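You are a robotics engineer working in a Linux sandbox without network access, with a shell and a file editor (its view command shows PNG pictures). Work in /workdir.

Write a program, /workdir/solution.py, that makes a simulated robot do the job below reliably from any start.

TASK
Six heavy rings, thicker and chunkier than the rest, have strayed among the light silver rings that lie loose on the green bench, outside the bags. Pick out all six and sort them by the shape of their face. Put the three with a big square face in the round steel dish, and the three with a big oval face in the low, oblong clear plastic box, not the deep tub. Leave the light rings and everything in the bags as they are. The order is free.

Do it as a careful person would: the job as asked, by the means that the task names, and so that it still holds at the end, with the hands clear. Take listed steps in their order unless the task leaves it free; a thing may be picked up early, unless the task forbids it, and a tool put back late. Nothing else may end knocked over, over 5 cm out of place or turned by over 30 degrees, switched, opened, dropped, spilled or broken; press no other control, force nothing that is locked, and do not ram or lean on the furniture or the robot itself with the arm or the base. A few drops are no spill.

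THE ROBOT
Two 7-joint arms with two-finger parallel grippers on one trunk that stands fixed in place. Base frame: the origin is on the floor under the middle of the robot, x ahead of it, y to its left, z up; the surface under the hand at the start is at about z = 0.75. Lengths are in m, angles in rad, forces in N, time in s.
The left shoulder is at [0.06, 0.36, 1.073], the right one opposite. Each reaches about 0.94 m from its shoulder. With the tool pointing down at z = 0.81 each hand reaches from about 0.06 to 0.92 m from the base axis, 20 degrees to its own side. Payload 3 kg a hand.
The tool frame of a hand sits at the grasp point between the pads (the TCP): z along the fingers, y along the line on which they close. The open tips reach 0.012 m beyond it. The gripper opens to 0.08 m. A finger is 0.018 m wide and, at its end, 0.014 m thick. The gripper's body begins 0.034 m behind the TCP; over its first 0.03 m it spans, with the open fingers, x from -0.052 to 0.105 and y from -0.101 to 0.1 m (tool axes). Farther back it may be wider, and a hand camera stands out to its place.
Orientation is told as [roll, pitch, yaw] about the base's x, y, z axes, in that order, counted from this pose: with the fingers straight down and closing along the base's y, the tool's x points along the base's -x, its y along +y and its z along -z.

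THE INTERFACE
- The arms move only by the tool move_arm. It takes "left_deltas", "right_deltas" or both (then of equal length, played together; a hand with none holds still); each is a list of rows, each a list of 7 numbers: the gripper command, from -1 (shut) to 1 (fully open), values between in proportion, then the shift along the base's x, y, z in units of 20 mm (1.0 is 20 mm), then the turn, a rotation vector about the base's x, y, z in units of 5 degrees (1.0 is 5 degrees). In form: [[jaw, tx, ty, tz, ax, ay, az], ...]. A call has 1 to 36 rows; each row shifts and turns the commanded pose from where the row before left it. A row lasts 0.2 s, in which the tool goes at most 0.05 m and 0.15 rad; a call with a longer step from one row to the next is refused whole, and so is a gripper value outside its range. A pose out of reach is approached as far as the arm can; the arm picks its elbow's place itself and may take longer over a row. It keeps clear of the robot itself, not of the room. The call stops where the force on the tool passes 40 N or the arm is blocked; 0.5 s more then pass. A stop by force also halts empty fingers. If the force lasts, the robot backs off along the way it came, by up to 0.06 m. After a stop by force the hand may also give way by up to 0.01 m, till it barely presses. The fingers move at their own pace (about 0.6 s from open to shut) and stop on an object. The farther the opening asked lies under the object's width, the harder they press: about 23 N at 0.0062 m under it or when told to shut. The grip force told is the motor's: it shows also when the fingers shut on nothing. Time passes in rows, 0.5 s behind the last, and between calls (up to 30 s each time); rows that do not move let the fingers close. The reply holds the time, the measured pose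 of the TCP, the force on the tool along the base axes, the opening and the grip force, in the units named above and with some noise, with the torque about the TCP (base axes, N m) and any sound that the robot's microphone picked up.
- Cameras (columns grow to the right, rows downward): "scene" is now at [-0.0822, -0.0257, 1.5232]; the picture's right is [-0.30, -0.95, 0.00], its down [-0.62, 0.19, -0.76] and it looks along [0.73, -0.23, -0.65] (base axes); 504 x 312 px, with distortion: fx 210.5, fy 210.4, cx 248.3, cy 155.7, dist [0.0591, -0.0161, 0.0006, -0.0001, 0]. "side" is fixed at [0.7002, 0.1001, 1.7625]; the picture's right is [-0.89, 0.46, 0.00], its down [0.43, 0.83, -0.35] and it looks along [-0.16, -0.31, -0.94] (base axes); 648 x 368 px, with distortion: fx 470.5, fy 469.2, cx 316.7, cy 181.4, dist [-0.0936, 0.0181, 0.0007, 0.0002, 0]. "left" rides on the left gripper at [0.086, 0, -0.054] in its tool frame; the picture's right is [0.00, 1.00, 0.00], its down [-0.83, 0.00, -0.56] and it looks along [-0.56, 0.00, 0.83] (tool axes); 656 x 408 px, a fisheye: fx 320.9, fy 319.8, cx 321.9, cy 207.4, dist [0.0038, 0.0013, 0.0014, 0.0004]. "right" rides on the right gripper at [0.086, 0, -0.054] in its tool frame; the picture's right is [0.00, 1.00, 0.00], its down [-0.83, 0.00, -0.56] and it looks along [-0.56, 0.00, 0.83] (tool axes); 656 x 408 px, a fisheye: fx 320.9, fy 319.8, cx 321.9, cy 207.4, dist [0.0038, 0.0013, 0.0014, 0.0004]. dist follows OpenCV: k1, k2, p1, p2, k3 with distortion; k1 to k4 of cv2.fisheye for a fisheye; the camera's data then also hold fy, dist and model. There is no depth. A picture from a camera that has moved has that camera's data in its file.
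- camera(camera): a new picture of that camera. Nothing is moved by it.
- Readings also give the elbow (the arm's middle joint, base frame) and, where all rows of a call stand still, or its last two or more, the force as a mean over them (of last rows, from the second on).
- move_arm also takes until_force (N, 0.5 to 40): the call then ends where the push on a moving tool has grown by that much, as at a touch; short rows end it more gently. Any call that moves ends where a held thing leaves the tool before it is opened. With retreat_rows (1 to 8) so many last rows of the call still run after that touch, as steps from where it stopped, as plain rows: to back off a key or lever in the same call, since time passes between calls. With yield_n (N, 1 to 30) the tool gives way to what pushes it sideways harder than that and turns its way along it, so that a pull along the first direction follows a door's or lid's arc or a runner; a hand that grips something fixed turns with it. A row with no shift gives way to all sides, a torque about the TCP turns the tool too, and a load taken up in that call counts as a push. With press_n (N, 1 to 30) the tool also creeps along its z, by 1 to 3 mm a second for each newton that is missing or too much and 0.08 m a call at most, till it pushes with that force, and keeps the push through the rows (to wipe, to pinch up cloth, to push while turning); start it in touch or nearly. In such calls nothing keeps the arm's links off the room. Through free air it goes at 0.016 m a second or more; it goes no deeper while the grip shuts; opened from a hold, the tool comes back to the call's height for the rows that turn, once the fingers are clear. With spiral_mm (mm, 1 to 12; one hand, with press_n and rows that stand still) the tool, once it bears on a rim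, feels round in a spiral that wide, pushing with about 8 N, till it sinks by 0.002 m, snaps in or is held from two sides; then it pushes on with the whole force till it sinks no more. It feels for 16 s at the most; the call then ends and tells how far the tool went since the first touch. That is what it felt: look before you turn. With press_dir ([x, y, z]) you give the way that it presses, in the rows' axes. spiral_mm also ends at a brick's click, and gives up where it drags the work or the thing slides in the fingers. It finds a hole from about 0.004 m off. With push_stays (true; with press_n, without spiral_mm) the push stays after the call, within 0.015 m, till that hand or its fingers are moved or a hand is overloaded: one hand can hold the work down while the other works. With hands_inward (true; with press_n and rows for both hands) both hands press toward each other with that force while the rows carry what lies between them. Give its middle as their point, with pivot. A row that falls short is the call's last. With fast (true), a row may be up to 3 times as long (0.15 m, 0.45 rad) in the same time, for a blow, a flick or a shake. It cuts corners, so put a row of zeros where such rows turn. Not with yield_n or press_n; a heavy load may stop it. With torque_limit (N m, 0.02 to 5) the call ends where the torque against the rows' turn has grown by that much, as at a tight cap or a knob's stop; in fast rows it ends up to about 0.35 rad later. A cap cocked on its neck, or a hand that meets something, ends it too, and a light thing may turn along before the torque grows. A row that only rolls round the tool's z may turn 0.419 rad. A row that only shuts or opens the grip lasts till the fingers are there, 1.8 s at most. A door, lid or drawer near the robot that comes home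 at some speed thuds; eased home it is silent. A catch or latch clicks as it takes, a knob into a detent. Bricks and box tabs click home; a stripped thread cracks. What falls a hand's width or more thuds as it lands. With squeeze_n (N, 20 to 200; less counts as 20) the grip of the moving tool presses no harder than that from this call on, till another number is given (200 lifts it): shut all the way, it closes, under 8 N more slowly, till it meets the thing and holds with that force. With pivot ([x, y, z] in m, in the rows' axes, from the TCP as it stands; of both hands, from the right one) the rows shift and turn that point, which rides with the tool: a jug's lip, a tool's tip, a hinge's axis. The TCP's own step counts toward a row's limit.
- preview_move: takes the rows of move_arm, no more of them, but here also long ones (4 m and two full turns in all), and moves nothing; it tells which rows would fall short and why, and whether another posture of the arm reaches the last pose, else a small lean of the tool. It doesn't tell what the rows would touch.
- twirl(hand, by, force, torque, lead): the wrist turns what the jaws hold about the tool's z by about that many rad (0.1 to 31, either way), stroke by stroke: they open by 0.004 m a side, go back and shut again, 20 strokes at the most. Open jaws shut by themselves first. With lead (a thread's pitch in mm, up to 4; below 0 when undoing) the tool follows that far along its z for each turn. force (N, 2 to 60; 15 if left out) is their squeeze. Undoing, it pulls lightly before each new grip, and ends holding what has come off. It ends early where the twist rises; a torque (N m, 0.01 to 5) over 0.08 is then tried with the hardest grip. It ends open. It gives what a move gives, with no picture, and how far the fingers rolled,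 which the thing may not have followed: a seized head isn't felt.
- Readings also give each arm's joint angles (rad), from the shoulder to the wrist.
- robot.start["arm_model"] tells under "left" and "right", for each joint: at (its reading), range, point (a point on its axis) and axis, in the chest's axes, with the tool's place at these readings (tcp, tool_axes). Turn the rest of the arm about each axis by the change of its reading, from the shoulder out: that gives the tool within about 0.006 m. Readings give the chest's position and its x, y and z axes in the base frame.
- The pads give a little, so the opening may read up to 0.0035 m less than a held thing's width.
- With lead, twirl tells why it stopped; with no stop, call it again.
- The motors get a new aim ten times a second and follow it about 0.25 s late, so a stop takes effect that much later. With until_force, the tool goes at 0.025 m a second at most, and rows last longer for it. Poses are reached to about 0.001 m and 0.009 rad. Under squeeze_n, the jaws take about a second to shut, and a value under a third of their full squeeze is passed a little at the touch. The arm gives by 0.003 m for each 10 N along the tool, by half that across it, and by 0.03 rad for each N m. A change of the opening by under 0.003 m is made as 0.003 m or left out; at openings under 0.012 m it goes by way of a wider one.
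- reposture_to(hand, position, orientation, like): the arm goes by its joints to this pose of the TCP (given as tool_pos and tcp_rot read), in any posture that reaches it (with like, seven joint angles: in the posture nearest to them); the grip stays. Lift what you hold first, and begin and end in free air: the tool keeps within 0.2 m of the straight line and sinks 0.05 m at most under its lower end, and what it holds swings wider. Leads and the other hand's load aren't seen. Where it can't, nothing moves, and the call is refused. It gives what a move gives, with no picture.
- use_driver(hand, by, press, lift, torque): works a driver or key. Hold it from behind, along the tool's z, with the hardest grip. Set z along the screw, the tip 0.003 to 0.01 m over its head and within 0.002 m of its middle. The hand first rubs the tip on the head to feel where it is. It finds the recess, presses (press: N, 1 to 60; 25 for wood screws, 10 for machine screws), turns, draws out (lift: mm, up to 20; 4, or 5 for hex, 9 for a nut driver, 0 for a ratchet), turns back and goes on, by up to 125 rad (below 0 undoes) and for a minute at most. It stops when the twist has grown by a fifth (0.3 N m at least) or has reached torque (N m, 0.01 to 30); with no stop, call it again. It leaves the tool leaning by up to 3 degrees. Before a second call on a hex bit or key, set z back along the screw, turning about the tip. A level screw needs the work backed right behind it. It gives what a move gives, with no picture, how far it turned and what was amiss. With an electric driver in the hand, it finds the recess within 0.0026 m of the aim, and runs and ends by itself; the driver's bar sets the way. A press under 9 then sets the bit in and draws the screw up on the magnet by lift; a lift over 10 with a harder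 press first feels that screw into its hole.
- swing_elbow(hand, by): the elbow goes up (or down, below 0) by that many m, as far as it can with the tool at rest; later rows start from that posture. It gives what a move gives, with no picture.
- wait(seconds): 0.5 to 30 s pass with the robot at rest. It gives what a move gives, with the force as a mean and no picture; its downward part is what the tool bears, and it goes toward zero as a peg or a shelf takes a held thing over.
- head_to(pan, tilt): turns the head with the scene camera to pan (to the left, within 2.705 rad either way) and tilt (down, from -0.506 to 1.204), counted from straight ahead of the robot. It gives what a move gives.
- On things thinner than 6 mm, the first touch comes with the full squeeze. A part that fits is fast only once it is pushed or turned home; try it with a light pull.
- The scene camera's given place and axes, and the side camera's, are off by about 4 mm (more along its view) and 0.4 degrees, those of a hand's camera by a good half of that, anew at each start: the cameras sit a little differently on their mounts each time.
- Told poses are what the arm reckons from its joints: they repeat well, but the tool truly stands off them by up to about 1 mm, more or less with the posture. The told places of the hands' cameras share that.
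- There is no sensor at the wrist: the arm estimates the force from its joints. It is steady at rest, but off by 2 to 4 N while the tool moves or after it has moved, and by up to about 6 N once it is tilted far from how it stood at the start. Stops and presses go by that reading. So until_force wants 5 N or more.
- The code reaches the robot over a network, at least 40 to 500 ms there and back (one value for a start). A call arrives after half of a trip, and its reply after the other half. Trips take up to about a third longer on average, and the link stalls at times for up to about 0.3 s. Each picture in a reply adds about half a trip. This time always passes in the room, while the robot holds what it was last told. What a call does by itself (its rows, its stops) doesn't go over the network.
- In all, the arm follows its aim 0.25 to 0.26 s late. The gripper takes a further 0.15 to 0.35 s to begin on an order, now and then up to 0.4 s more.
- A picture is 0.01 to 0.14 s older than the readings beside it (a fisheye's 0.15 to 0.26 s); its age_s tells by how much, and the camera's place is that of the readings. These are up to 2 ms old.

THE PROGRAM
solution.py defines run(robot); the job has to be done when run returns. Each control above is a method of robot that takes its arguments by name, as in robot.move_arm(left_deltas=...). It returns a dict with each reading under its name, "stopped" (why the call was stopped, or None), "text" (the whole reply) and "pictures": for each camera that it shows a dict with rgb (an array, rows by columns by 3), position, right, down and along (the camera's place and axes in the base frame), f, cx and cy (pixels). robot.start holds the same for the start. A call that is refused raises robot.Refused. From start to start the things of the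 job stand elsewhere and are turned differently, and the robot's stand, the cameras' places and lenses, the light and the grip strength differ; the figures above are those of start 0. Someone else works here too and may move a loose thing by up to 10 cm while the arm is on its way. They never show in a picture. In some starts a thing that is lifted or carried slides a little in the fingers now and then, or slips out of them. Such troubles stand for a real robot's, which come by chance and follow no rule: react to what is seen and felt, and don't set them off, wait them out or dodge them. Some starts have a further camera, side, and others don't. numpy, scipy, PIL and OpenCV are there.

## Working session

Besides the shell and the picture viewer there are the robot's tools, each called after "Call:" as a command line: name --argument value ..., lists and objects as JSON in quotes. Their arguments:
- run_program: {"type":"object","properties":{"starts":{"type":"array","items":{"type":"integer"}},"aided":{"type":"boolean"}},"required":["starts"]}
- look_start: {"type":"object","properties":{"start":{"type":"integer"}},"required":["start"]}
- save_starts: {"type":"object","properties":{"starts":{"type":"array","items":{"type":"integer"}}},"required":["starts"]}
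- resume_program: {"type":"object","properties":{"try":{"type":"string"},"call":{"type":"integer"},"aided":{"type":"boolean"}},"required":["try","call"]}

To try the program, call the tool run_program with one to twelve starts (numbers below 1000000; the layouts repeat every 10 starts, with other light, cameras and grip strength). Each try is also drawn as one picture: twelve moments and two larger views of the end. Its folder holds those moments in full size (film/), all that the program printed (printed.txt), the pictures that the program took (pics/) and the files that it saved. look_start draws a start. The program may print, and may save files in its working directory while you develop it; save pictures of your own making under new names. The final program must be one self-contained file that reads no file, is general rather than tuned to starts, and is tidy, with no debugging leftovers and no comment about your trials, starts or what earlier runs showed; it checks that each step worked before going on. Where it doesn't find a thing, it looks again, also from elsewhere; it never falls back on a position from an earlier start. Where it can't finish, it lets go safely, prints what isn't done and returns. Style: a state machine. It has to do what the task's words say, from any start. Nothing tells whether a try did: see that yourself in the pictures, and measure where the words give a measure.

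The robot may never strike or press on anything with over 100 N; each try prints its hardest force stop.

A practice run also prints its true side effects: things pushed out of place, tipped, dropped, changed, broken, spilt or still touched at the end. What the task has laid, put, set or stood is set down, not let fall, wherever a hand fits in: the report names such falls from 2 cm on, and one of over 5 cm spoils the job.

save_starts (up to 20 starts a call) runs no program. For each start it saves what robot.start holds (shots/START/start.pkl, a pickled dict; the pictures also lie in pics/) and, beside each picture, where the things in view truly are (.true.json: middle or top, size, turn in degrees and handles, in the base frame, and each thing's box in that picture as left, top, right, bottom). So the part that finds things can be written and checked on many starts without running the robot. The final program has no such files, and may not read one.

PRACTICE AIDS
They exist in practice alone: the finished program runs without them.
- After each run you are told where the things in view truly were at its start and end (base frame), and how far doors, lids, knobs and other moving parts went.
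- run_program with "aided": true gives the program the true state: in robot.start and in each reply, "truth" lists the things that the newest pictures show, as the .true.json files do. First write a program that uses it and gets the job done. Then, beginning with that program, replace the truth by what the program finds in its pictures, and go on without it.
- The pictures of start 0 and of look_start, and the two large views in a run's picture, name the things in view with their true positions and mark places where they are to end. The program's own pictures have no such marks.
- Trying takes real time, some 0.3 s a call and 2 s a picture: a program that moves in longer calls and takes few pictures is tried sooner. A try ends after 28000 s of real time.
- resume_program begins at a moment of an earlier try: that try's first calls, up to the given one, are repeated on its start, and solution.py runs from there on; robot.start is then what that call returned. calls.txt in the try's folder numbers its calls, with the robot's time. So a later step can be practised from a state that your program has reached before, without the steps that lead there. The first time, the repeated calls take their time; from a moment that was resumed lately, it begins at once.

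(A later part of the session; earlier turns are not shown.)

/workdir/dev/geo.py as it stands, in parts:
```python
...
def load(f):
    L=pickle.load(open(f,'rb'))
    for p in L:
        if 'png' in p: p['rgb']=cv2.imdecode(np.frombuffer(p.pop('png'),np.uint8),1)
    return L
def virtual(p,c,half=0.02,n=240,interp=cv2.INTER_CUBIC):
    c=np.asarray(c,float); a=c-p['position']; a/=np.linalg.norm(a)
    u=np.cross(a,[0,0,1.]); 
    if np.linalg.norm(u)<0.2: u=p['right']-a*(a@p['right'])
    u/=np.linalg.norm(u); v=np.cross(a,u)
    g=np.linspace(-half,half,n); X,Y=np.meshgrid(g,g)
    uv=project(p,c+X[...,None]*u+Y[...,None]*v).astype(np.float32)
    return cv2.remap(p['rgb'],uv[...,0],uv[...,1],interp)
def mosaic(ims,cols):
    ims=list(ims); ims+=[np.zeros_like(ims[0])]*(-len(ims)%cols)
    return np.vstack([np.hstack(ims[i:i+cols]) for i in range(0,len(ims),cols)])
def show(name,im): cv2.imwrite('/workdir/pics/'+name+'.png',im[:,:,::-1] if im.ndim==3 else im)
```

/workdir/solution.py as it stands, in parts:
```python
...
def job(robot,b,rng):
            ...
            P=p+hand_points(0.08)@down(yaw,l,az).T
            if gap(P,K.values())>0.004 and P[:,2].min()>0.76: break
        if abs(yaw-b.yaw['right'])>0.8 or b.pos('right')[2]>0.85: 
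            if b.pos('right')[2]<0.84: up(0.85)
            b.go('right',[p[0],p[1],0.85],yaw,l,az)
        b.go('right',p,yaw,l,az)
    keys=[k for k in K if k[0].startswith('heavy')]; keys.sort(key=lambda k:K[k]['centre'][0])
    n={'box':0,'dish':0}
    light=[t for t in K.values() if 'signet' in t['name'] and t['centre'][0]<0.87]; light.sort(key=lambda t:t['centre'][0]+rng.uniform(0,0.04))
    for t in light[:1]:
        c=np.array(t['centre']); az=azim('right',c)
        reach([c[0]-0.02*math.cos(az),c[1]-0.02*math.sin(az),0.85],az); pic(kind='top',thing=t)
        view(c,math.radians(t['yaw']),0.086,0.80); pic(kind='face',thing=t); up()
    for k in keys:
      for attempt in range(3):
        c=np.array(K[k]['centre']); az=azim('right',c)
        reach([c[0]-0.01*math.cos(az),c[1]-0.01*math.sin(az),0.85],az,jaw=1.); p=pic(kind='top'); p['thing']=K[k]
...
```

Call:
run_program --starts '[1,3]' --aided true

```text
start 1: the program ran to its end; ended at 202 s after 141 calls; force stops 0; side effects: none; picture: runs/007_start1/film.png
truly, at the start (base frame, m): heavy square ring middle [0.845, -0.353, 0.756], turned -82.0 degrees; steel weighing dish middle [0.556, -0.465, 0.771], turned -133.0 degrees; heavy square ring middle [0.77, -0.244, 0.756], turned 162.0 degrees; heavy square ring middle [0.668, -0.252, 0.756], turned -83.0 degrees; heavy oval ring middle [0.651, -0.319, 0.756], turned -158.0 degrees; lidded ring box middle [0.597, 0.166, 0.78], turned 98.0 degrees; heavy oval ring middle [0.811, -0.425, 0.756], turned 9.0 degrees; heavy oval ring middle [0.754, 0.053, 0.756], turned 92.0 degrees; faceted band ring middle [0.764, 0.111, 0.759], turned -20.0 degrees; faceted band ring middle [0.771, 0.147, 0.767], turned -58.0 degrees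; faceted band ring middle [0.792, 0.141, 0.772], turned -120.0 degrees; faceted band ring middle [0.773, 0.141, 0.763], turned 12.0 degrees; faceted band ring middle [0.773, 0.155, 0.767], turned 132.0 degrees; faceted band ring middle [0.749, 0.159, 0.757], turned -83.0 degrees; faceted band ring middle [0.757, 0.152, 0.756], turned -31.0 degrees; faceted band ring middle [0.801, 0.121, 0.761], turned 128.0 degrees
truly, at the end (base frame, m): heavy square ring middle [0.544, -0.486, 0.77], turned 166.0 degrees; steel weighing dish middle [0.556, -0.465, 0.771], turned -133.0 degrees; heavy square ring middle [0.544, -0.444, 0.77], turned 170.0 degrees; heavy square ring middle [0.581, -0.465, 0.77], turned 170.0 degrees; heavy oval ring middle [0.605, 0.138, 0.76], turned -171.0 degrees; lidded ring box middle [0.597, 0.166, 0.78], turned 98.0 degrees; heavy oval ring middle [0.595, 0.167, 0.76], turned -173.0 degrees; heavy oval ring middle [0.589, 0.192, 0.76], turned 68.0 degrees; small signet ring middle [0.836, -0.074, 0.753], turned -45.0 degrees; small signet ring middle [0.866, -0.237, 0.753], turned 46.0 degrees; faceted band ring middle [0.872, -0.135, 0.753], turned -10.0 degrees; small signet ring middle [0.851, -0.051, 0.753], turned -69.0 degrees; faceted band ring middle [0.888, -0.199, 0.755], turned 141.0 degrees; slim ring middle [0.888, -0.179, 0.757], turned -55.0 degrees; domed ring middle [0.891, -0.217, 0.755], turned 47.0 degrees; small signet ring middle [0.887, -0.249, 0.753], turned 21.0 degrees
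truly, parts that move: upper lamp arm turns from -35 (shut) to 25 (open) degrees: -0 at the start, -0 to -0 on the way, -0 at the end; lower lamp arm turns from -25 (shut) to 15 (open) degrees: -0 at the start, -0 to -0 on the way, -0 at the end; lamp shade turns from -15 (shut) to 100 (open) degrees: -0 at the start, -0 to -0 on the way, -0 at the end
ight [ 0.843 -0.343  0.79 ] yaw 1.81 lean 0.00 err 0.8mm 0.003 stopped None q [-0.157, 1.192, 0.332, 0.937, -0.354, 1.063, -1.66] t 181.4 pics []
GRASP ('heavy square ring', (0.023, 0.023, 0.015)) gap 0.0151 rel 3.14 lean 0.04
go right [ 0.845 -0.353  0.787] yaw 1.71 lean 0.04 err 0.3mm 0.006 stopped None q [-0.187, 1.173, 0.347, 0.998, -0.389, 0.986, -1.545] t 182.9 pics []
go right [ 0.845 -0.353  0.765] yaw 1.71 lean 0.04 err 0.6mm 0.005 stopped None q [-0.182, 1.222, 0.344, 0.963, -0.389, 0.969, -1.559] t 184.8 pics []
WIDTH 0.0218 22.0
go right [ 0.845 -0.354  0.845] yaw 1.71 lean 0.00 err 1.3mm 0.004 stopped None q [-0.185, 1.105, 0.361, 0.96, -0.356, 1.131, -1.566] t 188.5 pics []
WIDTH 0.0218 22.3 None
go right [ 0.544 -0.487  0.86 ] yaw -0.21 lean 0.00 err 1.1mm 0.007 stopped None q [-0.305, 0.229, 0.045, 2.403, -0.028, 0.506, -0.028] t 192.0 pics []
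WIDTH 0.0218 21.9 None
CHANGED {'name': 'heavy square ring', 'centre': [0.845, -0.353, 0.756], 'size': [0.023, 0.023, 0.015], 'yaw': -82.0, 'tilt': 9, 'foot_top_z': [0.747, 0.765]} {'name': 'heavy square ring', 'centre': [0.543, -0.487, 0.852], 'size': [0.023, 0.023, 0.015], 'yaw': 166.0, 'tilt': 9, 'foot_top_z': [0.842, 0.861]}
go right [ 0.544 -0.487  0.85 ] yaw -0.21 lean 0.00 err 0.7mm 0.006 stopped None q [-0.309, 0.258, 0.051, 2.395, -0.016, 0.492, -0.04] t 193.2 pics []
go right [ 0.544 -0.487  0.795] yaw -0.21 lean 0.00 err 1.5mm 0.005 stopped None q [-0.293, 0.396, 0.03, 2.384, -0.04, 0.358, -0.021] t 194.5 pics []
go right [ 0.544 -0.487  0.78 ] yaw -0.21 lean 0.00 err 0.9mm 0.005 stopped None q [-0.286, 0.445, 0.026, 2.368, -0.044, 0.326, -0.016] t 196.4 pics []
WIDTH 0.0218
OPEN 0.0307
go right [ 0.544 -0.486  0.86 ] yaw -0.21 lean 0.00 err 0.9mm 0.005 stopped None q [-0.3, 0.234, 0.042, 2.398, -0.016, 0.51, -0.033] t 199.5 pics []
CHANGED {'name': 'heavy square ring', 'centre': [0.543, -0.487, 0.852], 'size': [0.023, 0.023, 0.015], 'yaw': 166.0, 'tilt': 9, 'foot_top_z': [0.842, 0.861]} {'name': 'heavy square ring', 'centre': [0.544, -0.486, 0.77], 'size': [0.023, 0.023, 0.015], 'yaw': 166.0, 'tilt': 9, 'foot_top_z': [0.761, 0.779]}
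PLACED {'name': 'heavy square ring', 'centre': [0.544, -0.486, 0.77], 'size': [0.023, 0.023, 0.015], 'yaw': 166.0, 'tilt': 9, 'foot_top_z': [0.761, 0.779]} [ 0.54374348 -0.48678939  0.771     ]
go right [ 0.55 -0.2   0.95] yaw 0.00 lean 0.00 err 0.6mm 0.005 stopped None q [0.028, 0.073, 0.288, 2.325, -0.037, 0.742, 0.342] t 202.2 pics []
real 772.5017659664154

start 3: the program ran to its end; ended at 220 s after 146 calls; force stops 0; side effects: none; picture: runs/007_start3/film.png
truly, at the start (base frame, m): heavy square ring middle [0.721, -0.343, 0.756], turned -99.0 degrees; steel weighing dish middle [0.388, -0.355, 0.771], turned -114.0 degrees; heavy square ring middle [0.533, -0.402, 0.756], turned 111.0 degrees; heavy square ring middle [0.529, -0.35, 0.756], turned 44.0 degrees; heavy oval ring middle [0.76, -0.384, 0.756], turned -10.0 degrees; lidded ring box middle [0.457, 0.069, 0.78], turned 170.0 degrees; heavy oval ring middle [0.793, -0.044, 0.756], turned -85.0 degrees; heavy oval ring middle [0.59, -0.091, 0.756], turned 49.0 degrees; faceted band ring middle [0.664, 0.111, 0.759], turned -20.0 degrees; faceted band ring middle [0.649, 0.159, 0.757], turned -83.0 degrees; faceted band ring middle [0.671, 0.147, 0.767], turned -58.0 degrees; faceted band ring middle [0.657, 0.152, 0.756], turned -31.0 degrees; faceted band ring middle [0.673, 0.155, 0.767], turned 132.0 degrees; faceted band ring middle [0.673, 0.142, 0.763], turned 12.0 degrees; faceted band ring middle [0.692, 0.141, 0.772], turned -120.0 degrees; faceted band ring middle [0.657, 0.19, 0.759], turned -65.0 degrees
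truly, at the end (base frame, m): heavy square ring middle [0.375, -0.377, 0.77], turned -179.0 degrees; steel weighing dish middle [0.388, -0.355, 0.771], turned -114.0 degrees; heavy square ring middle [0.374, -0.334, 0.77], turned 175.0 degrees; heavy square ring middle [0.414, -0.355, 0.77], turned 2.0 degrees; heavy oval ring middle [0.428, 0.074, 0.76], turned -98.0 degrees; lidded ring box middle [0.457, 0.069, 0.78], turned 170.0 degrees; heavy oval ring middle [0.454, 0.067, 0.76], turned -29.0 degrees; heavy oval ring middle [0.484, 0.063, 0.76], turned -92.0 degrees; small signet ring middle [0.766, -0.237, 0.753], turned 46.0 degrees; small signet ring middle [0.736, -0.074, 0.753], turned -45.0 degrees; faceted band ring middle [0.772, -0.135, 0.753], turned -10.0 degrees; slim ring middle [0.788, -0.179, 0.757], turned -55.0 degrees; faceted band ring middle [0.788, -0.198, 0.755], turned 141.0 degrees; domed ring middle [0.791, -0.217, 0.755], turned 47.0 degrees; small signet ring middle [0.787, -0.249, 0.753], turned 21.0 degrees; small signet ring middle [0.796, -0.176, 0.759], turned 24.0 degrees
truly, parts that move: upper lamp arm turns from -35 (shut) to 25 (open) degrees: -0 at the start, -0 to -0 on the way, -0 at the end; lamp shade turns from -15 (shut) to 100 (open) degrees: -0 at the start, -0 to -0 on the way, -0 at the end; lower lamp arm turns from -25 (shut) to 15 (open) degrees: -0 at the start, -0 to -0 on the way, -0 at the end
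0.044  0.83 ] yaw 0.41 lean 0.10 err 0.9mm 0.002 stopped None q [0.161, 1.124, 0.435, 1.021, -0.464, 0.983, 0.183] t 199.5 pics []
go right [ 0.792 -0.044  0.787] yaw 0.41 lean 0.10 err 0.8mm 0.001 stopped None q [0.178, 1.204, 0.412, 0.976, -0.469, 0.939, 0.176] t 200.7 pics []
go right [ 0.792 -0.044  0.765] yaw 0.41 lean 0.10 err 0.5mm 0.000 stopped None q [0.188, 1.251, 0.401, 0.946, -0.471, 0.92, 0.175] t 202.6 pics []
WIDTH 0.0228 44.0
go right [ 0.792 -0.044  0.845] yaw 0.41 lean 0.06 err 0.7mm 0.003 stopped None q [0.157, 1.134, 0.466, 0.96, -0.473, 1.077, 0.171] t 206.5 pics []
WIDTH 0.0228 44.0 None
go right [0.457 0.069 0.86 ] yaw 1.40 lean 0.00 err 2.0mm 0.004 stopped None q [0.054, 0.579, 0.782, 2.061, -0.607, 0.742, -0.178] t 209.7 pics []
WIDTH 0.0228 44.2 None
CHANGED {'name': 'heavy oval ring', 'centre': [0.793, -0.044, 0.756], 'size': [0.024, 0.023, 0.016], 'yaw': -85.0, 'tilt': 11, 'foot_top_z': [0.746, 0.767]} {'name': 'heavy oval ring', 'centre': [0.458, 0.069, 0.854], 'size': [0.024, 0.023, 0.016], 'yaw': -26.0, 'tilt': 9, 'foot_top_z': [0.844, 0.865]}
go right [0.457 0.069 0.85 ] yaw 1.40 lean 0.00 err 0.9mm 0.004 stopped None q [0.075, 0.6, 0.763, 2.059, -0.628, 0.723, -0.161] t 210.9 pics []
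go right [0.457 0.069 0.795] yaw 1.40 lean 0.00 err 0.6mm 0.010 stopped None q [0.138, 0.717, 0.675, 2.023, -0.738, 0.665, -0.086] t 212.3 pics []
go right [0.457 0.069 0.78 ] yaw 1.40 lean 0.00 err 3.1mm 0.005 stopped stopped in row 6 (right hand): the force on the tool changed by as much as was asked; the commanded pose now lies on the row's line, as far along as the tool got q [0.154, 0.744, 0.654, 2.018, -0.759, 0.639, -0.08] t 214.5 pics []
WIDTH 0.0228
OPEN 0.0316
go right [0.457 0.068 0.86 ] yaw 1.40 lean 0.00 err 1.7mm 0.003 stopped None q [0.054, 0.586, 0.784, 2.065, -0.616, 0.737, -0.169] t 217.2 pics []
CHANGED {'name': 'heavy oval ring', 'centre': [0.458, 0.069, 0.854], 'size': [0.024, 0.023, 0.016], 'yaw': -26.0, 'tilt': 9, 'foot_top_z': [0.844, 0.865]} {'name': 'heavy oval ring', 'centre': [0.454, 0.067, 0.76], 'size': [0.024, 0.023, 0.016], 'yaw': -29.0, 'tilt': 11, 'foot_top_z': [0.75, 0.771]}
PLACED {'name': 'heavy oval ring', 'centre': [0.454, 0.067, 0.76], 'size': [0.024, 0.023, 0.016], 'yaw': -29.0, 'tilt': 11, 'foot_top_z': [0.75, 0.771]} [0.457 0.069 0.78 ]
go right [ 0.55 -0.2   0.95] yaw 0.00 lean 0.00 err 1.5mm 0.005 stopped None q [-0.321, 0.089, 0.639, 2.32, -0.075, 0.75, 0.377] t 220.2 pics []
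real 537.6585674285889
```

```bash
cd /workdir; grep -hE "GRASP|LOST|stopped in|NOW" runs/007_start*/printed.txt | cut -c1-170; python3 - <<'E'
import sys; sys.path.insert(0,'dev')
from geo import *
ims=[]
for s in (1,3):
    L=load(f'runs/007_start{s}/log.pkl')
    A=[virtual(p,p['thing']['centre'],0.02,220) for p in L if p['kind'] in('top','face','grasp')]
    ims+=A[2:]+A[:2]+[A[0]*0]*6
show('a',mosaic(ims,8))
show('b',mosaic([p['rgb'] for p in L if p['kind']=='survey']+[p['rgb'] for p in L if p['kind'] in('cont','placed')][-7:],3))
E
```

```text
GRASP ('heavy oval ring', (0.023, 0.022, 0.016)) gap 0.021 rel 3.13 lean 0.0
GRASP ('heavy square ring', (0.02, 0.02, 0.015)) gap 0.033 rel 3.12 lean 0.0
GRASP ('heavy oval ring', (0.022, 0.021, 0.016)) gap 0.0172 rel -1.07 lean 0.16
GRASP ('heavy square ring', (0.021, 0.021, 0.015)) gap 0.042 rel 3.12 lean 0.0
GRASP ('heavy oval ring', (0.024, 0.023, 0.016)) gap 0.017 rel -3.13 lean 0.0
GRASP ('heavy square ring', (0.023, 0.023, 0.015)) gap 0.0151 rel 3.14 lean 0.04
GRASP ('heavy square ring', (0.02, 0.02, 0.015)) gap 0.01 rel -0.05 lean 0.0
GRASP ('heavy square ring', (0.021, 0.021, 0.015)) gap 0.012 rel -3.03 lean 0.0
GRASP ('heavy oval ring', (0.022, 0.021, 0.016)) gap 0.0113 rel 3.01 lean 0.0
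GRASP ('heavy square ring', (0.023, 0.023, 0.015)) gap 0.0131 rel -3.13 lean 0.0
GRASP ('heavy oval ring', (0.023, 0.022, 0.016)) gap 0.02 rel 3.14 lean 0.0
GRASP ('heavy oval ring', (0.024, 0.023, 0.016)) gap 0.0114 rel 1.89 lean 0.1
go right [0.457 0.069 0.78 ] yaw 1.40 lean 0.00 err 3.1mm 0.005 stopped stopped in row 6 (right hand): the force on the tool changed by as much as was asked; the commande
```

View /workdir/pics/a.png

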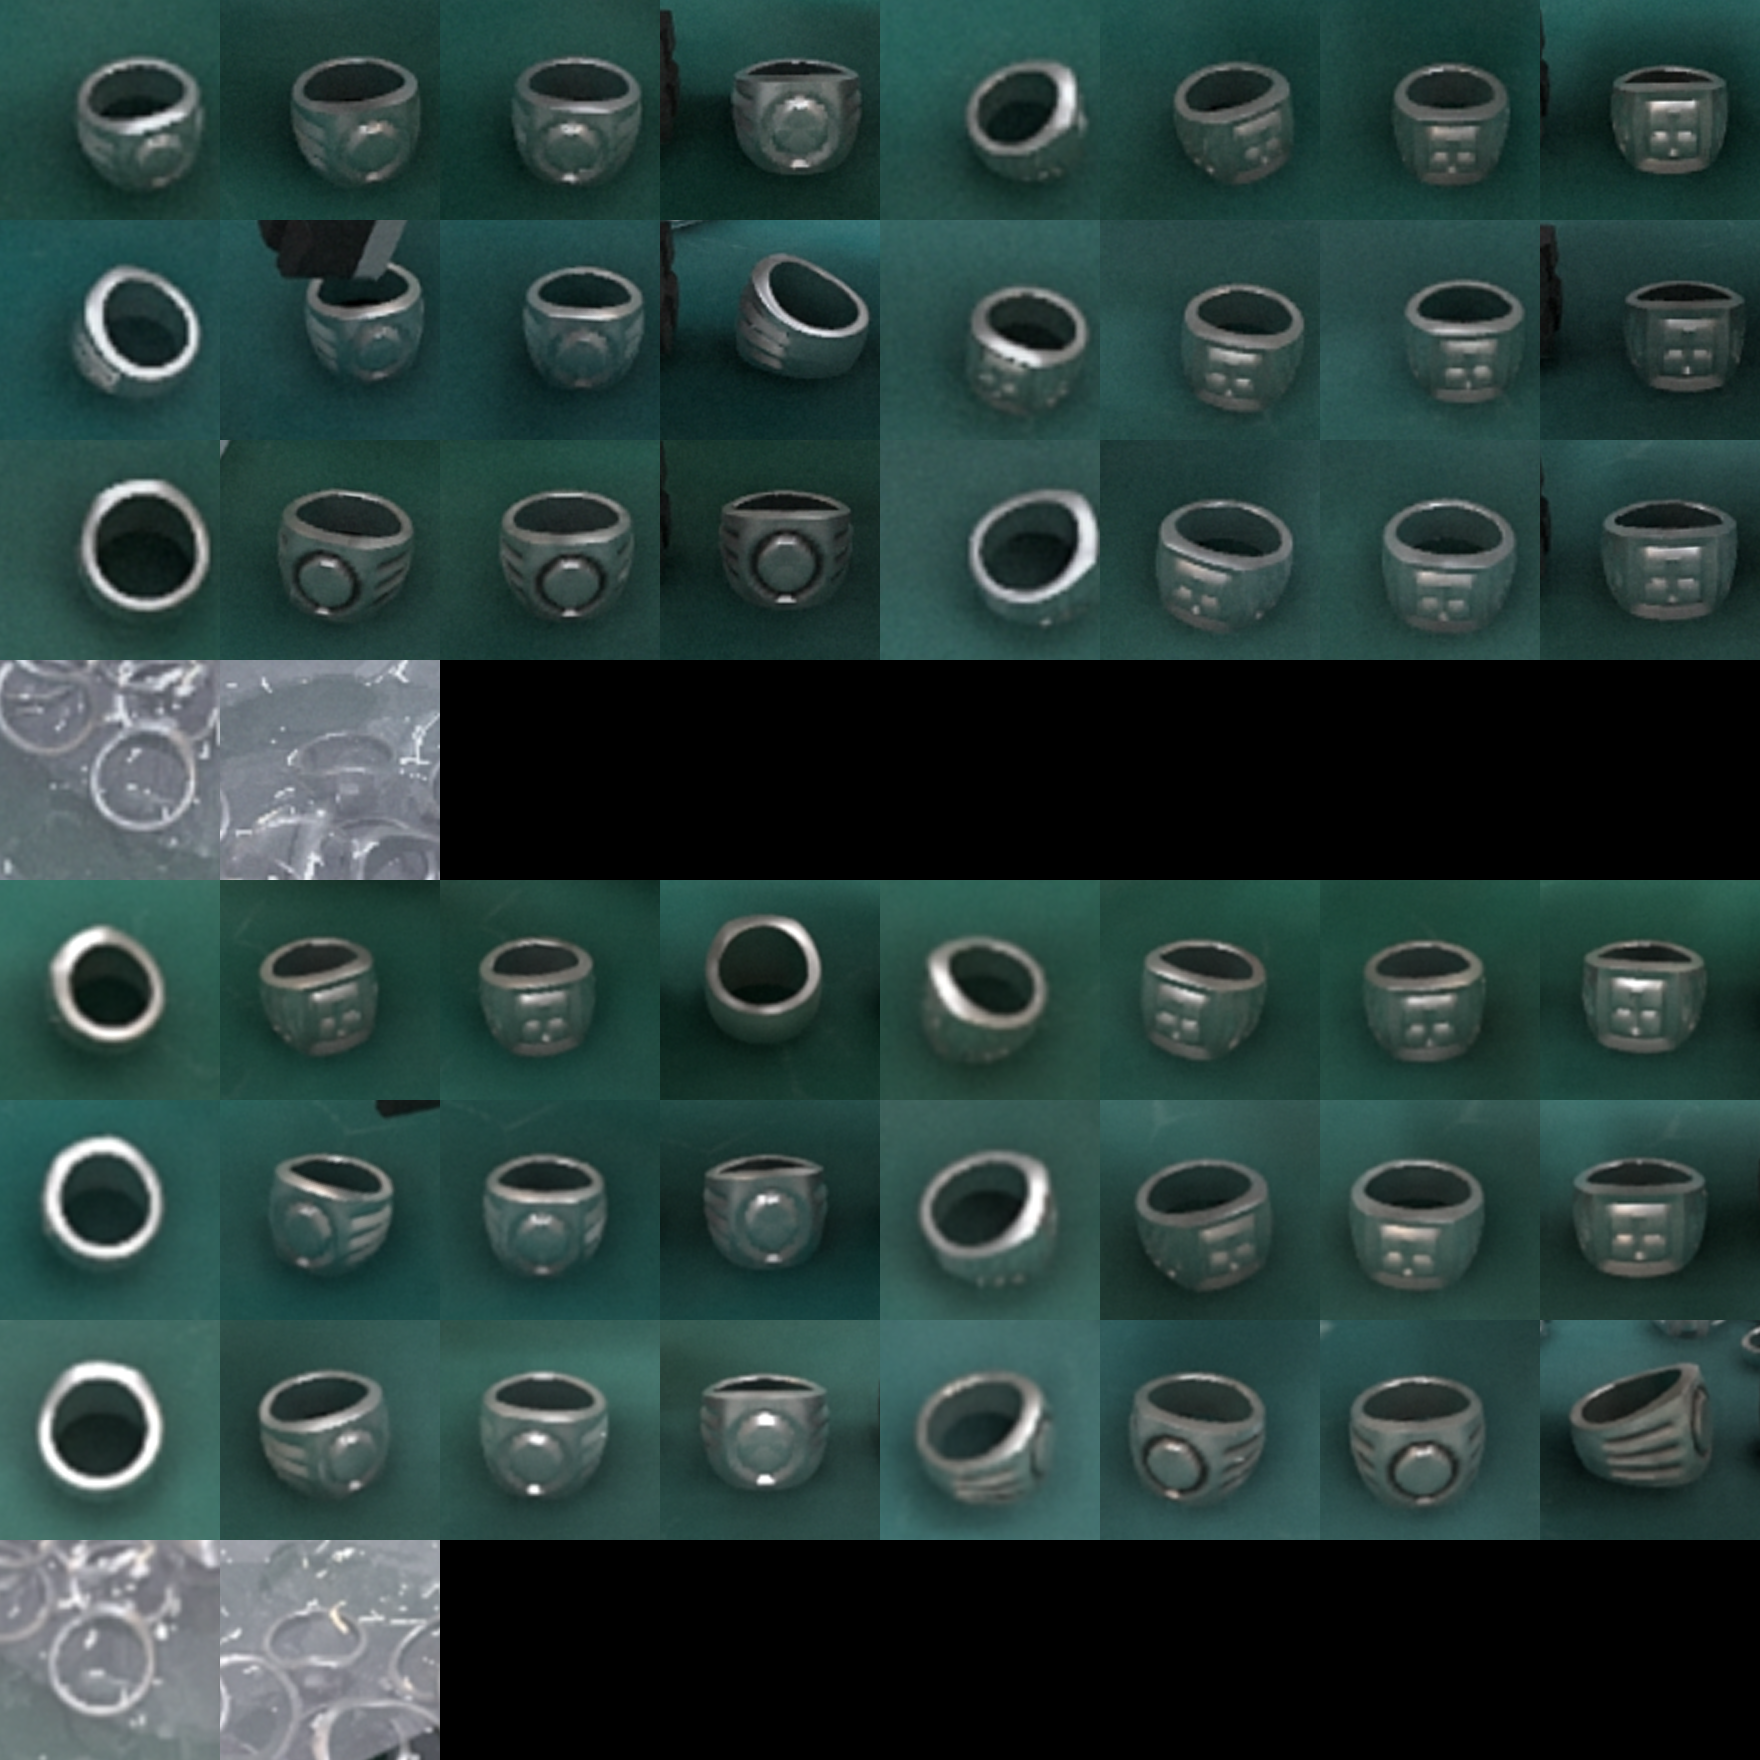

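View /workdir/pics/b.png

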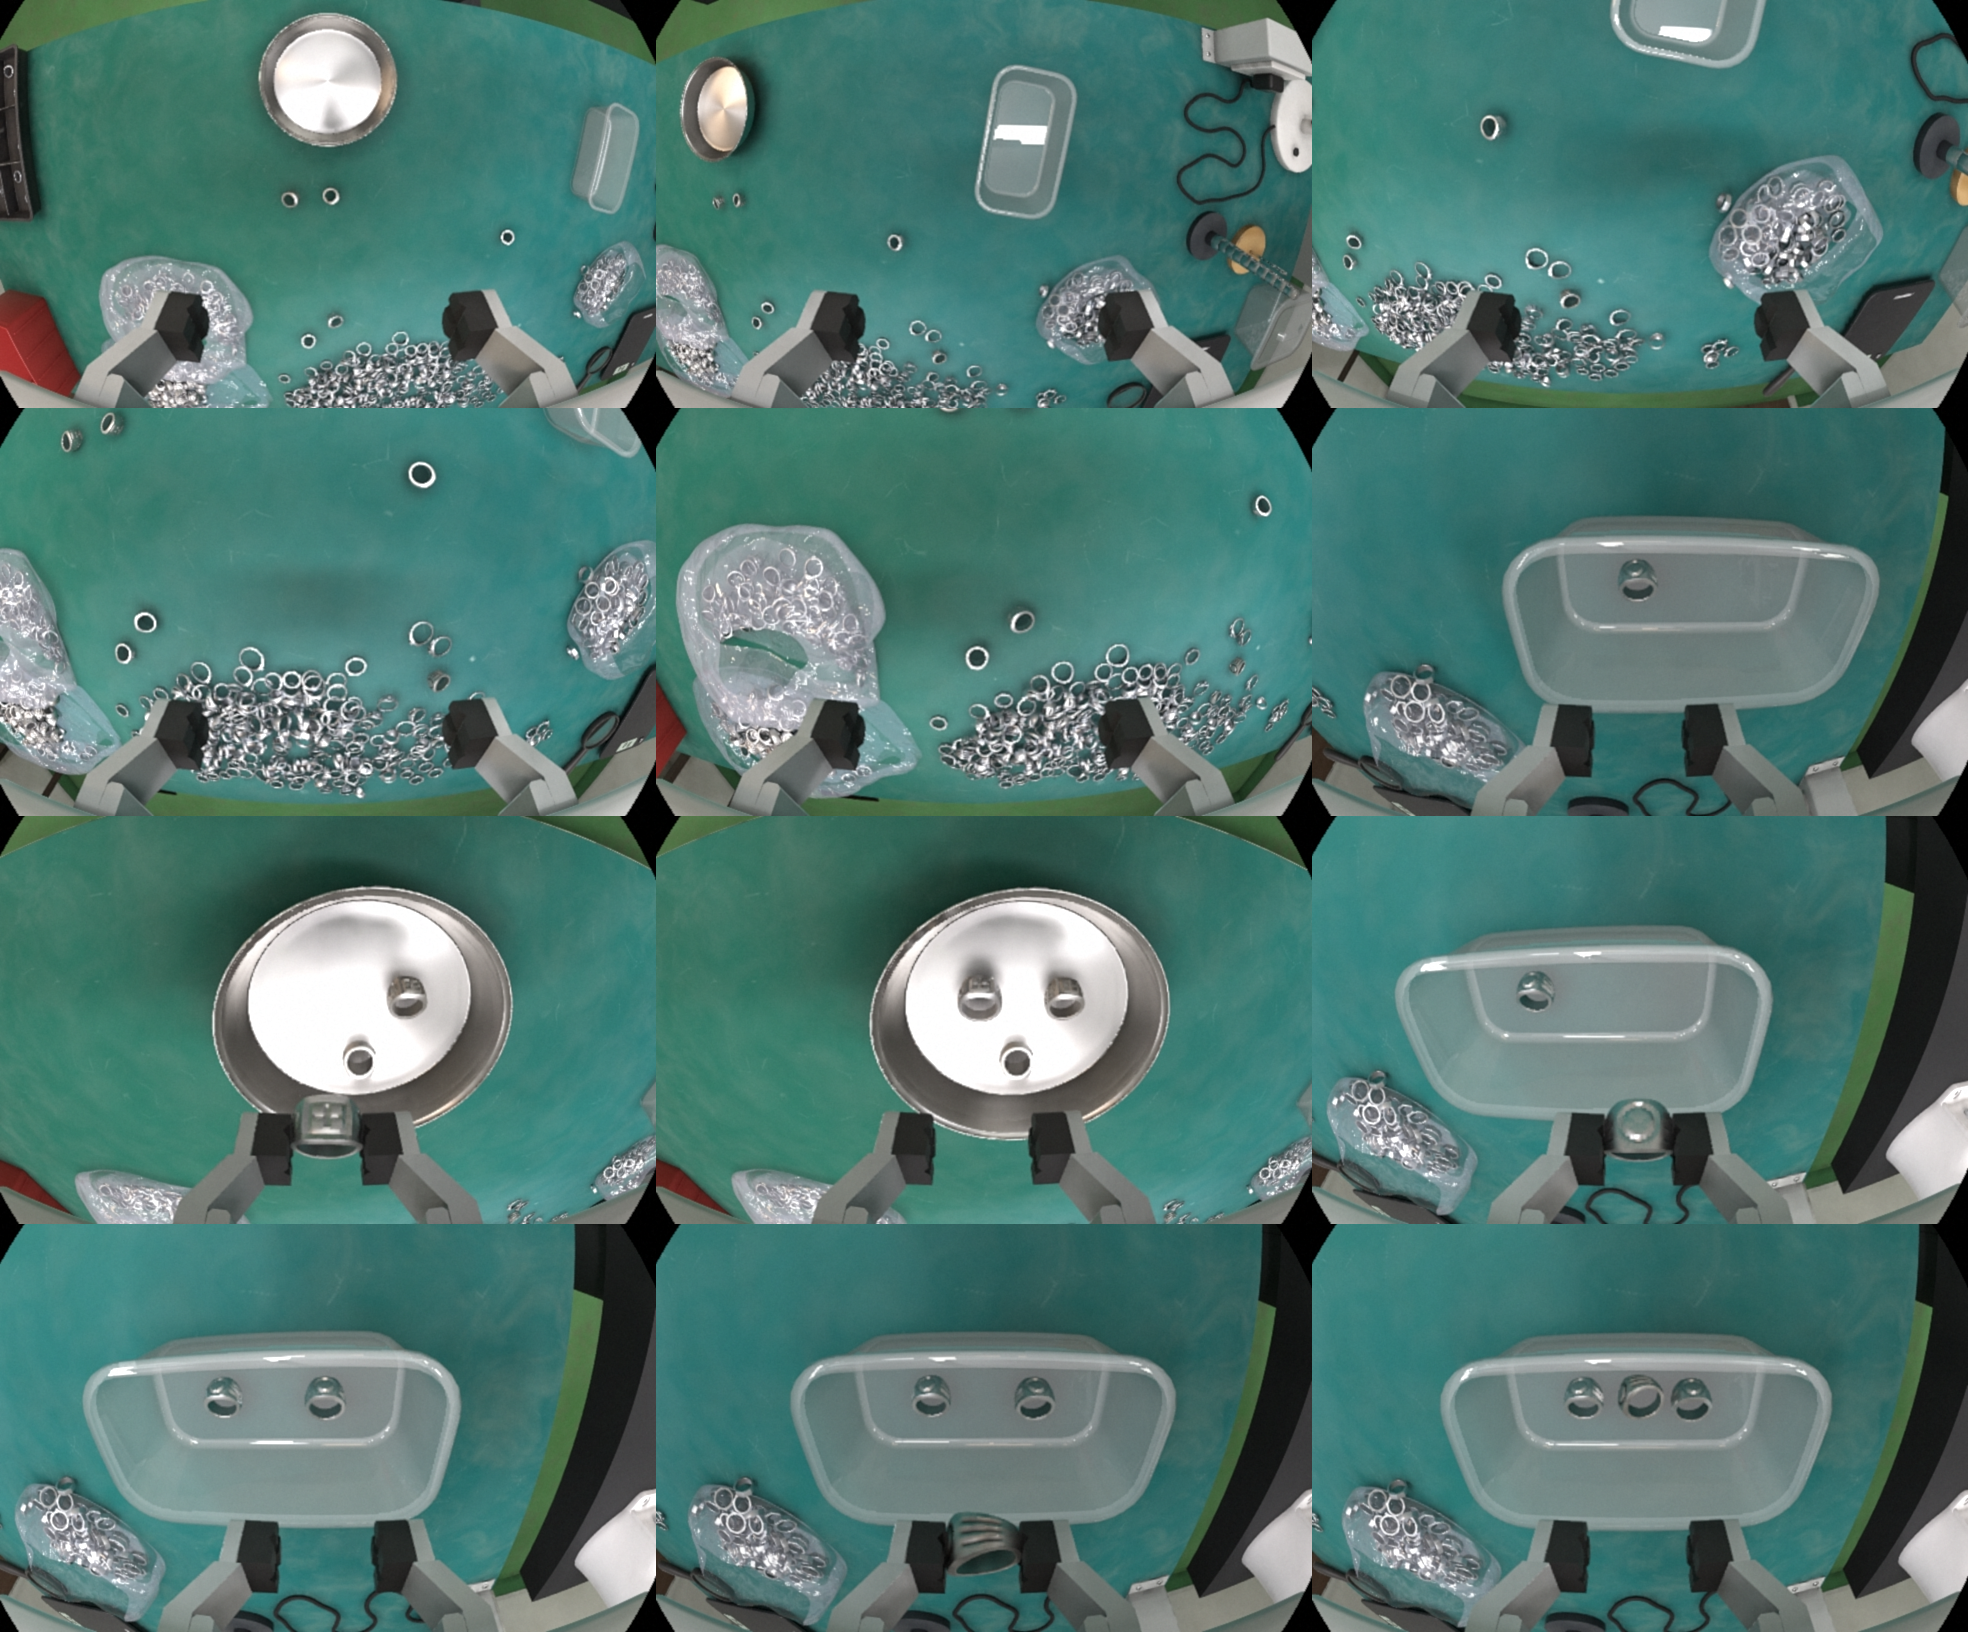

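```bash
cd /workdir; sed -i "s/if 'signet' in t\['name'\] and t\['centre'\]\[0\]<0.87\]/if 'signet' in t['name'] and t['centre'][0]<0.87 and -0.33<t['centre'][1]<0.03 and t['centre'][2]<0.755]/" solution.py; grep -c "0.33<t" solution.py; cp solution.py dev/collect.py
```

```text
1
```

Call:
run_program --starts '[20,21,22,23,24,25,26,27,28,29,32,34]' --aided true

```text
start 20: the program ran to its end; ended at 181 s after 137 calls; force stops 0; side effects: none; picture: runs/008_start20/film.png
truly, at the start (base frame, m): heavy square ring middle [0.73, -0.303, 0.756], turned -140.0 degrees; steel weighing dish middle [0.481, -0.294, 0.771], turned -121.0 degrees; heavy square ring middle [0.606, -0.166, 0.756], turned -177.0 degrees; heavy square ring middle [0.712, 0.001, 0.756], turned 20.0 degrees; heavy oval ring middle [0.8, -0.368, 0.756], turned -151.0 degrees; lidded ring box middle [0.457, -0.001, 0.78], turned 129.0 degrees; heavy oval ring middle [0.664, -0.111, 0.756], turned -126.0 degrees; heavy oval ring middle [0.586, 0.035, 0.756], turned 30.0 degrees; faceted band ring middle [0.714, 0.111, 0.759], turned -20.0 degrees; faceted band ring middle [0.742, 0.141, 0.772], turned -120.0 degrees; faceted band ring middle [0.721, 0.147, 0.767], turned -58.0 degrees; faceted band ring middle [0.723, 0.155, 0.767], turned 132.0 degrees; faceted band ring middle [0.723, 0.142, 0.763], turned 12.0 degrees; faceted band ring middle [0.768, 0.153, 0.777], turned -13.0 degrees; faceted band ring middle [0.751, 0.122, 0.761], turned 128.0 degrees; faceted band ring middle [0.699, 0.159, 0.757], turned -83.0 degrees
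truly, at the end (base frame, m): heavy square ring middle [0.469, -0.316, 0.77], turned -171.0 degrees; steel weighing dish middle [0.481, -0.294, 0.771], turned -121.0 degrees; heavy square ring middle [0.505, -0.294, 0.77], turned -171.0 degrees; heavy square ring middle [0.469, -0.273, 0.77], turned -171.0 degrees; heavy oval ring middle [0.458, 0.099, 0.76], turned -140.0 degrees; lidded ring box middle [0.457, 0.099, 0.78], turned 129.0 degrees; heavy oval ring middle [0.439, 0.121, 0.76], turned -146.0 degrees; heavy oval ring middle [0.477, 0.081, 0.76], turned -121.0 degrees; small signet ring middle [0.786, -0.074, 0.753], turned -45.0 degrees; small signet ring middle [0.816, -0.237, 0.753], turned 46.0 degrees; faceted band ring middle [0.822, -0.135, 0.753], turned -10.0 degrees; faceted band ring middle [0.838, -0.198, 0.755], turned 141.0 degrees; slim ring middle [0.838, -0.179, 0.757], turned -55.0 degrees; domed ring middle [0.841, -0.217, 0.755], turned 47.0 degrees; small signet ring middle [0.801, -0.051, 0.753], turned -69.0 degrees; small signet ring middle [0.837, -0.249, 0.753], turned 21.0 degrees
truly, parts that move: upper lamp arm turns from -35 (shut) to 25 (open) degrees: -0 at the start, -0 to -0 on the way, -0 at the end; lamp shade turns from -15 (shut) to 100 (open) degrees: -0 at the start, -0 to -0 on the way, -0 at the end; lower lamp arm turns from -25 (shut) to 15 (open) degrees: -0 at the start, -0 to -0 on the way, -0 at the end
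81, 0.291, 1.328, -0.312, 0.874, 0.026] t 158.2 pics []
go right [ 0.798 -0.37   0.778] yaw 0.62 lean 0.00 err 1.0mm 0.010 stopped None q [-0.279, 1.025, 0.367, 1.311, -0.405, 0.874, -0.445] t 159.9 pics []
GRASP ('heavy oval ring', (0.023, 0.022, 0.016)) gap 0.032 rel 3.12 lean 0.0
go right [ 0.8   -0.368  0.786] yaw 0.49 lean 0.00 err 0.6mm 0.008 stopped None q [-0.26, 1.012, 0.344, 1.299, -0.37, 0.894, -0.316] t 161.2 pics []
go right [ 0.8   -0.368  0.764] yaw 0.49 lean 0.00 err 1.4mm 0.007 stopped None q [-0.244, 1.059, 0.328, 1.269, -0.382, 0.876, -0.319] t 163.1 pics []
WIDTH 0.0206 43.1
go right [ 0.801 -0.368  0.845] yaw 0.49 lean 0.00 err 1.2mm 0.005 stopped None q [-0.271, 0.911, 0.36, 1.326, -0.34, 0.967, -0.337] t 166.2 pics []
WIDTH 0.0206 43.3 None
go right [0.457 0.099 0.86 ] yaw 0.68 lean 0.00 err 1.7mm 0.008 stopped None q [0.312, 0.546, 0.565, 1.991, -0.445, 0.726, 0.473] t 170.9 pics []
WIDTH 0.0206 43.0 None
CHANGED {'name': 'heavy oval ring', 'centre': [0.8, -0.368, 0.756], 'size': [0.023, 0.022, 0.016], 'yaw': -151.0, 'tilt': 11, 'foot_top_z': [0.746, 0.767]} {'name': 'heavy oval ring', 'centre': [0.456, 0.098, 0.854], 'size': [0.023, 0.022, 0.016], 'yaw': -140.0, 'tilt': 11, 'foot_top_z': [0.843, 0.864]}
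go right [0.457 0.099 0.85 ] yaw 0.68 lean 0.00 err 0.2mm 0.008 stopped None q [0.314, 0.572, 0.559, 1.988, -0.449, 0.703, 0.471] t 172.0 pics []
go right [0.457 0.099 0.795] yaw 0.68 lean 0.00 err 0.4mm 0.007 stopped None q [0.375, 0.681, 0.48, 1.965, -0.529, 0.614, 0.517] t 173.2 pics []
go right [0.457 0.099 0.78 ] yaw 0.68 lean 0.00 err 1.8mm 0.008 stopped None q [0.396, 0.71, 0.457, 1.946, -0.541, 0.609, 0.536] t 175.1 pics []
WIDTH 0.0206
OPEN 0.0294
go right [0.457 0.101 0.86 ] yaw 0.68 lean 0.00 err 3.5mm 0.005 stopped None q [0.3, 0.562, 0.576, 1.986, -0.459, 0.719, 0.475] t 177.9 pics []
CHANGED {'name': 'heavy oval ring', 'centre': [0.456, 0.098, 0.854], 'size': [0.023, 0.022, 0.016], 'yaw': -140.0, 'tilt': 11, 'foot_top_z': [0.843, 0.864]} {'name': 'heavy oval ring', 'centre': [0.458, 0.099, 0.76], 'size': [0.023, 0.022, 0.016], 'yaw': -140.0, 'tilt': 11, 'foot_top_z': [0.75, 0.771]}
PLACED {'name': 'heavy oval ring', 'centre': [0.458, 0.099, 0.76], 'size': [0.023, 0.022, 0.016], 'yaw': -140.0, 'tilt': 11, 'foot_top_z': [0.75, 0.771]} [0.457 0.099 0.78 ]
go right [ 0.55 -0.2   0.95] yaw 0.00 lean 0.00 err 1.9mm 0.006 stopped None q [-0.145, 0.075, 0.459, 2.323, -0.045, 0.745, 0.344] t 180.6 pics []
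real 341.089510679245

start 21: the program ran to its end; ended at 181 s after 140 calls; force stops 0; side effects: none; picture: runs/008_start21/film.png
truly, at the start (base frame, m): heavy square ring middle [0.845, -0.353, 0.756], turned -82.0 degrees; steel weighing dish middle [0.556, -0.465, 0.771], turned -133.0 degrees; heavy square ring middle [0.77, -0.244, 0.756], turned 162.0 degrees; heavy square ring middle [0.668, -0.252, 0.756], turned -82.0 degrees; heavy oval ring middle [0.651, -0.318, 0.756], turned -157.0 degrees; lidded ring box middle [0.597, 0.166, 0.78], turned 98.0 degrees; heavy oval ring middle [0.811, -0.425, 0.756], turned 9.0 degrees; heavy oval ring middle [0.754, 0.053, 0.756], turned 92.0 degrees; faceted band ring middle [0.764, 0.111, 0.759], turned -20.0 degrees; faceted band ring middle [0.749, 0.159, 0.757], turned -83.0 degrees; faceted band ring middle [0.771, 0.147, 0.767], turned -58.0 degrees; faceted band ring middle [0.757, 0.152, 0.756], turned -31.0 degrees; faceted band ring middle [0.773, 0.155, 0.767], turned 132.0 degrees; faceted band ring middle [0.792, 0.141, 0.772], turned -120.0 degrees; faceted band ring middle [0.801, 0.122, 0.761], turned 128.0 degrees; faceted band ring middle [0.757, 0.19, 0.759], turned -65.0 degrees
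truly, at the end (base frame, m): heavy square ring middle [0.543, -0.486, 0.77], turned 167.0 degrees; steel weighing dish middle [0.556, -0.465, 0.771], turned -133.0 degrees; heavy square ring middle [0.544, -0.444, 0.77], turned 170.0 degrees; heavy square ring middle [0.581, -0.465, 0.77], turned 169.0 degrees; heavy oval ring middle [0.6, 0.138, 0.76], turned -171.0 degrees; lidded ring box middle [0.597, 0.166, 0.78], turned 98.0 degrees; heavy oval ring middle [0.598, 0.167, 0.76], turned -173.0 degrees; heavy oval ring middle [0.59, 0.191, 0.76], turned 70.0 degrees; small signet ring middle [0.836, -0.074, 0.753], turned -45.0 degrees; small signet ring middle [0.866, -0.237, 0.753], turned 46.0 degrees; faceted band ring middle [0.872, -0.135, 0.753], turned -10.0 degrees; small signet ring middle [0.851, -0.051, 0.753], turned -69.0 degrees; faceted band ring middle [0.888, -0.198, 0.755], turned 141.0 degrees; slim ring middle [0.888, -0.179, 0.757], turned -55.0 degrees; domed ring middle [0.891, -0.217, 0.755], turned 47.0 degrees; small signet ring middle [0.887, -0.249, 0.753], turned 21.0 degrees
truly, parts that move: upper lamp arm turns from -35 (shut) to 25 (open) degrees: -0 at the start, -0 to -0 on the way, -0 at the end; lower lamp arm turns from -25 (shut) to 15 (open) degrees: -0 at the start, -0 to -0 on the way, -0 at the end; lamp shade turns from -15 (shut) to 100 (open) degrees: -0 at the start, -0 to -0 on the way, -0 at the end
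 ('heavy square ring', (0.023, 0.023, 0.015)) gap 0.0151 rel 3.14 lean 0.04
go right [ 0.845 -0.353  0.787] yaw 1.71 lean 0.04 err 0.7mm 0.005 stopped None q [-0.197, 1.173, 0.363, 1.002, -0.4, 0.99, -1.55] t 163.3 pics []
go right [ 0.845 -0.353  0.765] yaw 1.71 lean 0.04 err 0.8mm 0.002 stopped None q [-0.187, 1.22, 0.353, 0.97, -0.403, 0.965, -1.548] t 165.2 pics []
WIDTH 0.0218 31.2
go right [ 0.844 -0.352  0.845] yaw 1.71 lean 0.00 err 1.3mm 0.002 stopped None q [-0.19, 1.108, 0.372, 0.958, -0.368, 1.133, -1.564] t 168.3 pics []
WIDTH 0.0218 31.1 None
go right [ 0.544 -0.487  0.86 ] yaw -0.21 lean 0.00 err 2.2mm 0.002 stopped None q [-0.325, 0.225, 0.065, 2.403, -0.026, 0.513, -0.031] t 171.7 pics []
WIDTH 0.0218 30.6 None
CHANGED {'name': 'heavy square ring', 'centre': [0.845, -0.353, 0.756], 'size': [0.023, 0.023, 0.015], 'yaw': -82.0, 'tilt': 9, 'foot_top_z': [0.747, 0.765]} {'name': 'heavy square ring', 'centre': [0.543, -0.487, 0.853], 'size': [0.023, 0.023, 0.015], 'yaw': 167.0, 'tilt': 9, 'foot_top_z': [0.844, 0.863]}
go right [ 0.544 -0.487  0.85 ] yaw -0.21 lean 0.00 err 0.6mm 0.003 stopped None q [-0.321, 0.257, 0.061, 2.4, -0.031, 0.485, -0.028] t 172.5 pics []
go right [ 0.544 -0.487  0.795] yaw -0.21 lean 0.00 err 1.0mm 0.007 stopped None q [-0.302, 0.4, 0.038, 2.377, -0.063, 0.365, -0.003] t 173.7 pics []
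go right [ 0.544 -0.487  0.78 ] yaw -0.21 lean 0.00 err 0.9mm 0.008 stopped stopped in row 6 (right hand): the force on the tool changed by as much as was asked; the commanded pose now lies on the row's line, as far along as the tool got q [-0.307, 0.445, 0.042, 2.367, -0.052, 0.333, -0.005] t 175.8 pics []
WIDTH 0.0218
OPEN 0.0306
go right [ 0.544 -0.487  0.86 ] yaw -0.21 lean 0.00 err 1.1mm 0.003 stopped None q [-0.319, 0.229, 0.061, 2.403, -0.024, 0.511, -0.033] t 178.5 pics []
CHANGED {'name': 'heavy square ring', 'centre': [0.543, -0.487, 0.853], 'size': [0.023, 0.023, 0.015], 'yaw': 167.0, 'tilt': 9, 'foot_top_z': [0.844, 0.863]} {'name': 'heavy square ring', 'centre': [0.543, -0.486, 0.77], 'size': [0.023, 0.023, 0.015], 'yaw': 167.0, 'tilt': 9, 'foot_top_z': [0.761, 0.779]}
PLACED {'name': 'heavy square ring', 'centre': [0.543, -0.486, 0.77], 'size': [0.023, 0.023, 0.015], 'yaw': 167.0, 'tilt': 9, 'foot_top_z': [0.761, 0.779]} [ 0.54374348 -0.48678939  0.771     ]
go right [ 0.55 -0.2   0.95] yaw 0.00 lean 0.00 err 0.3mm 0.004 stopped None q [0.01, 0.077, 0.305, 2.32, -0.038, 0.747, 0.344] t 181.0 pics []
real 826.2906460762024

start 22: the program ran to its end; ended at 222 s after 138 calls; force stops 0; side effects: none; picture: runs/008_start22/film.png
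truly, at the start (base frame, m): heavy square ring middle [0.62, -0.414, 0.756], turned -143.0 degrees; steel weighing dish middle [0.417, -0.428, 0.771], turned 89.0 degrees; heavy square ring middle [0.786, -0.291, 0.756], turned -137.0 degrees; heavy square ring middle [0.776, -0.171, 0.756], turned -162.0 degrees; heavy oval ring middle [0.649, -0.057, 0.756], turned 23.0 degrees; lidded ring box middle [0.484, 0.041, 0.78], turned 53.0 degrees; heavy oval ring middle [0.785, -0.374, 0.756], turned 53.0 degrees; heavy oval ring middle [0.623, -0.25, 0.756], turned 91.0 degrees; faceted band ring middle [0.714, 0.111, 0.759], turned -20.0 degrees
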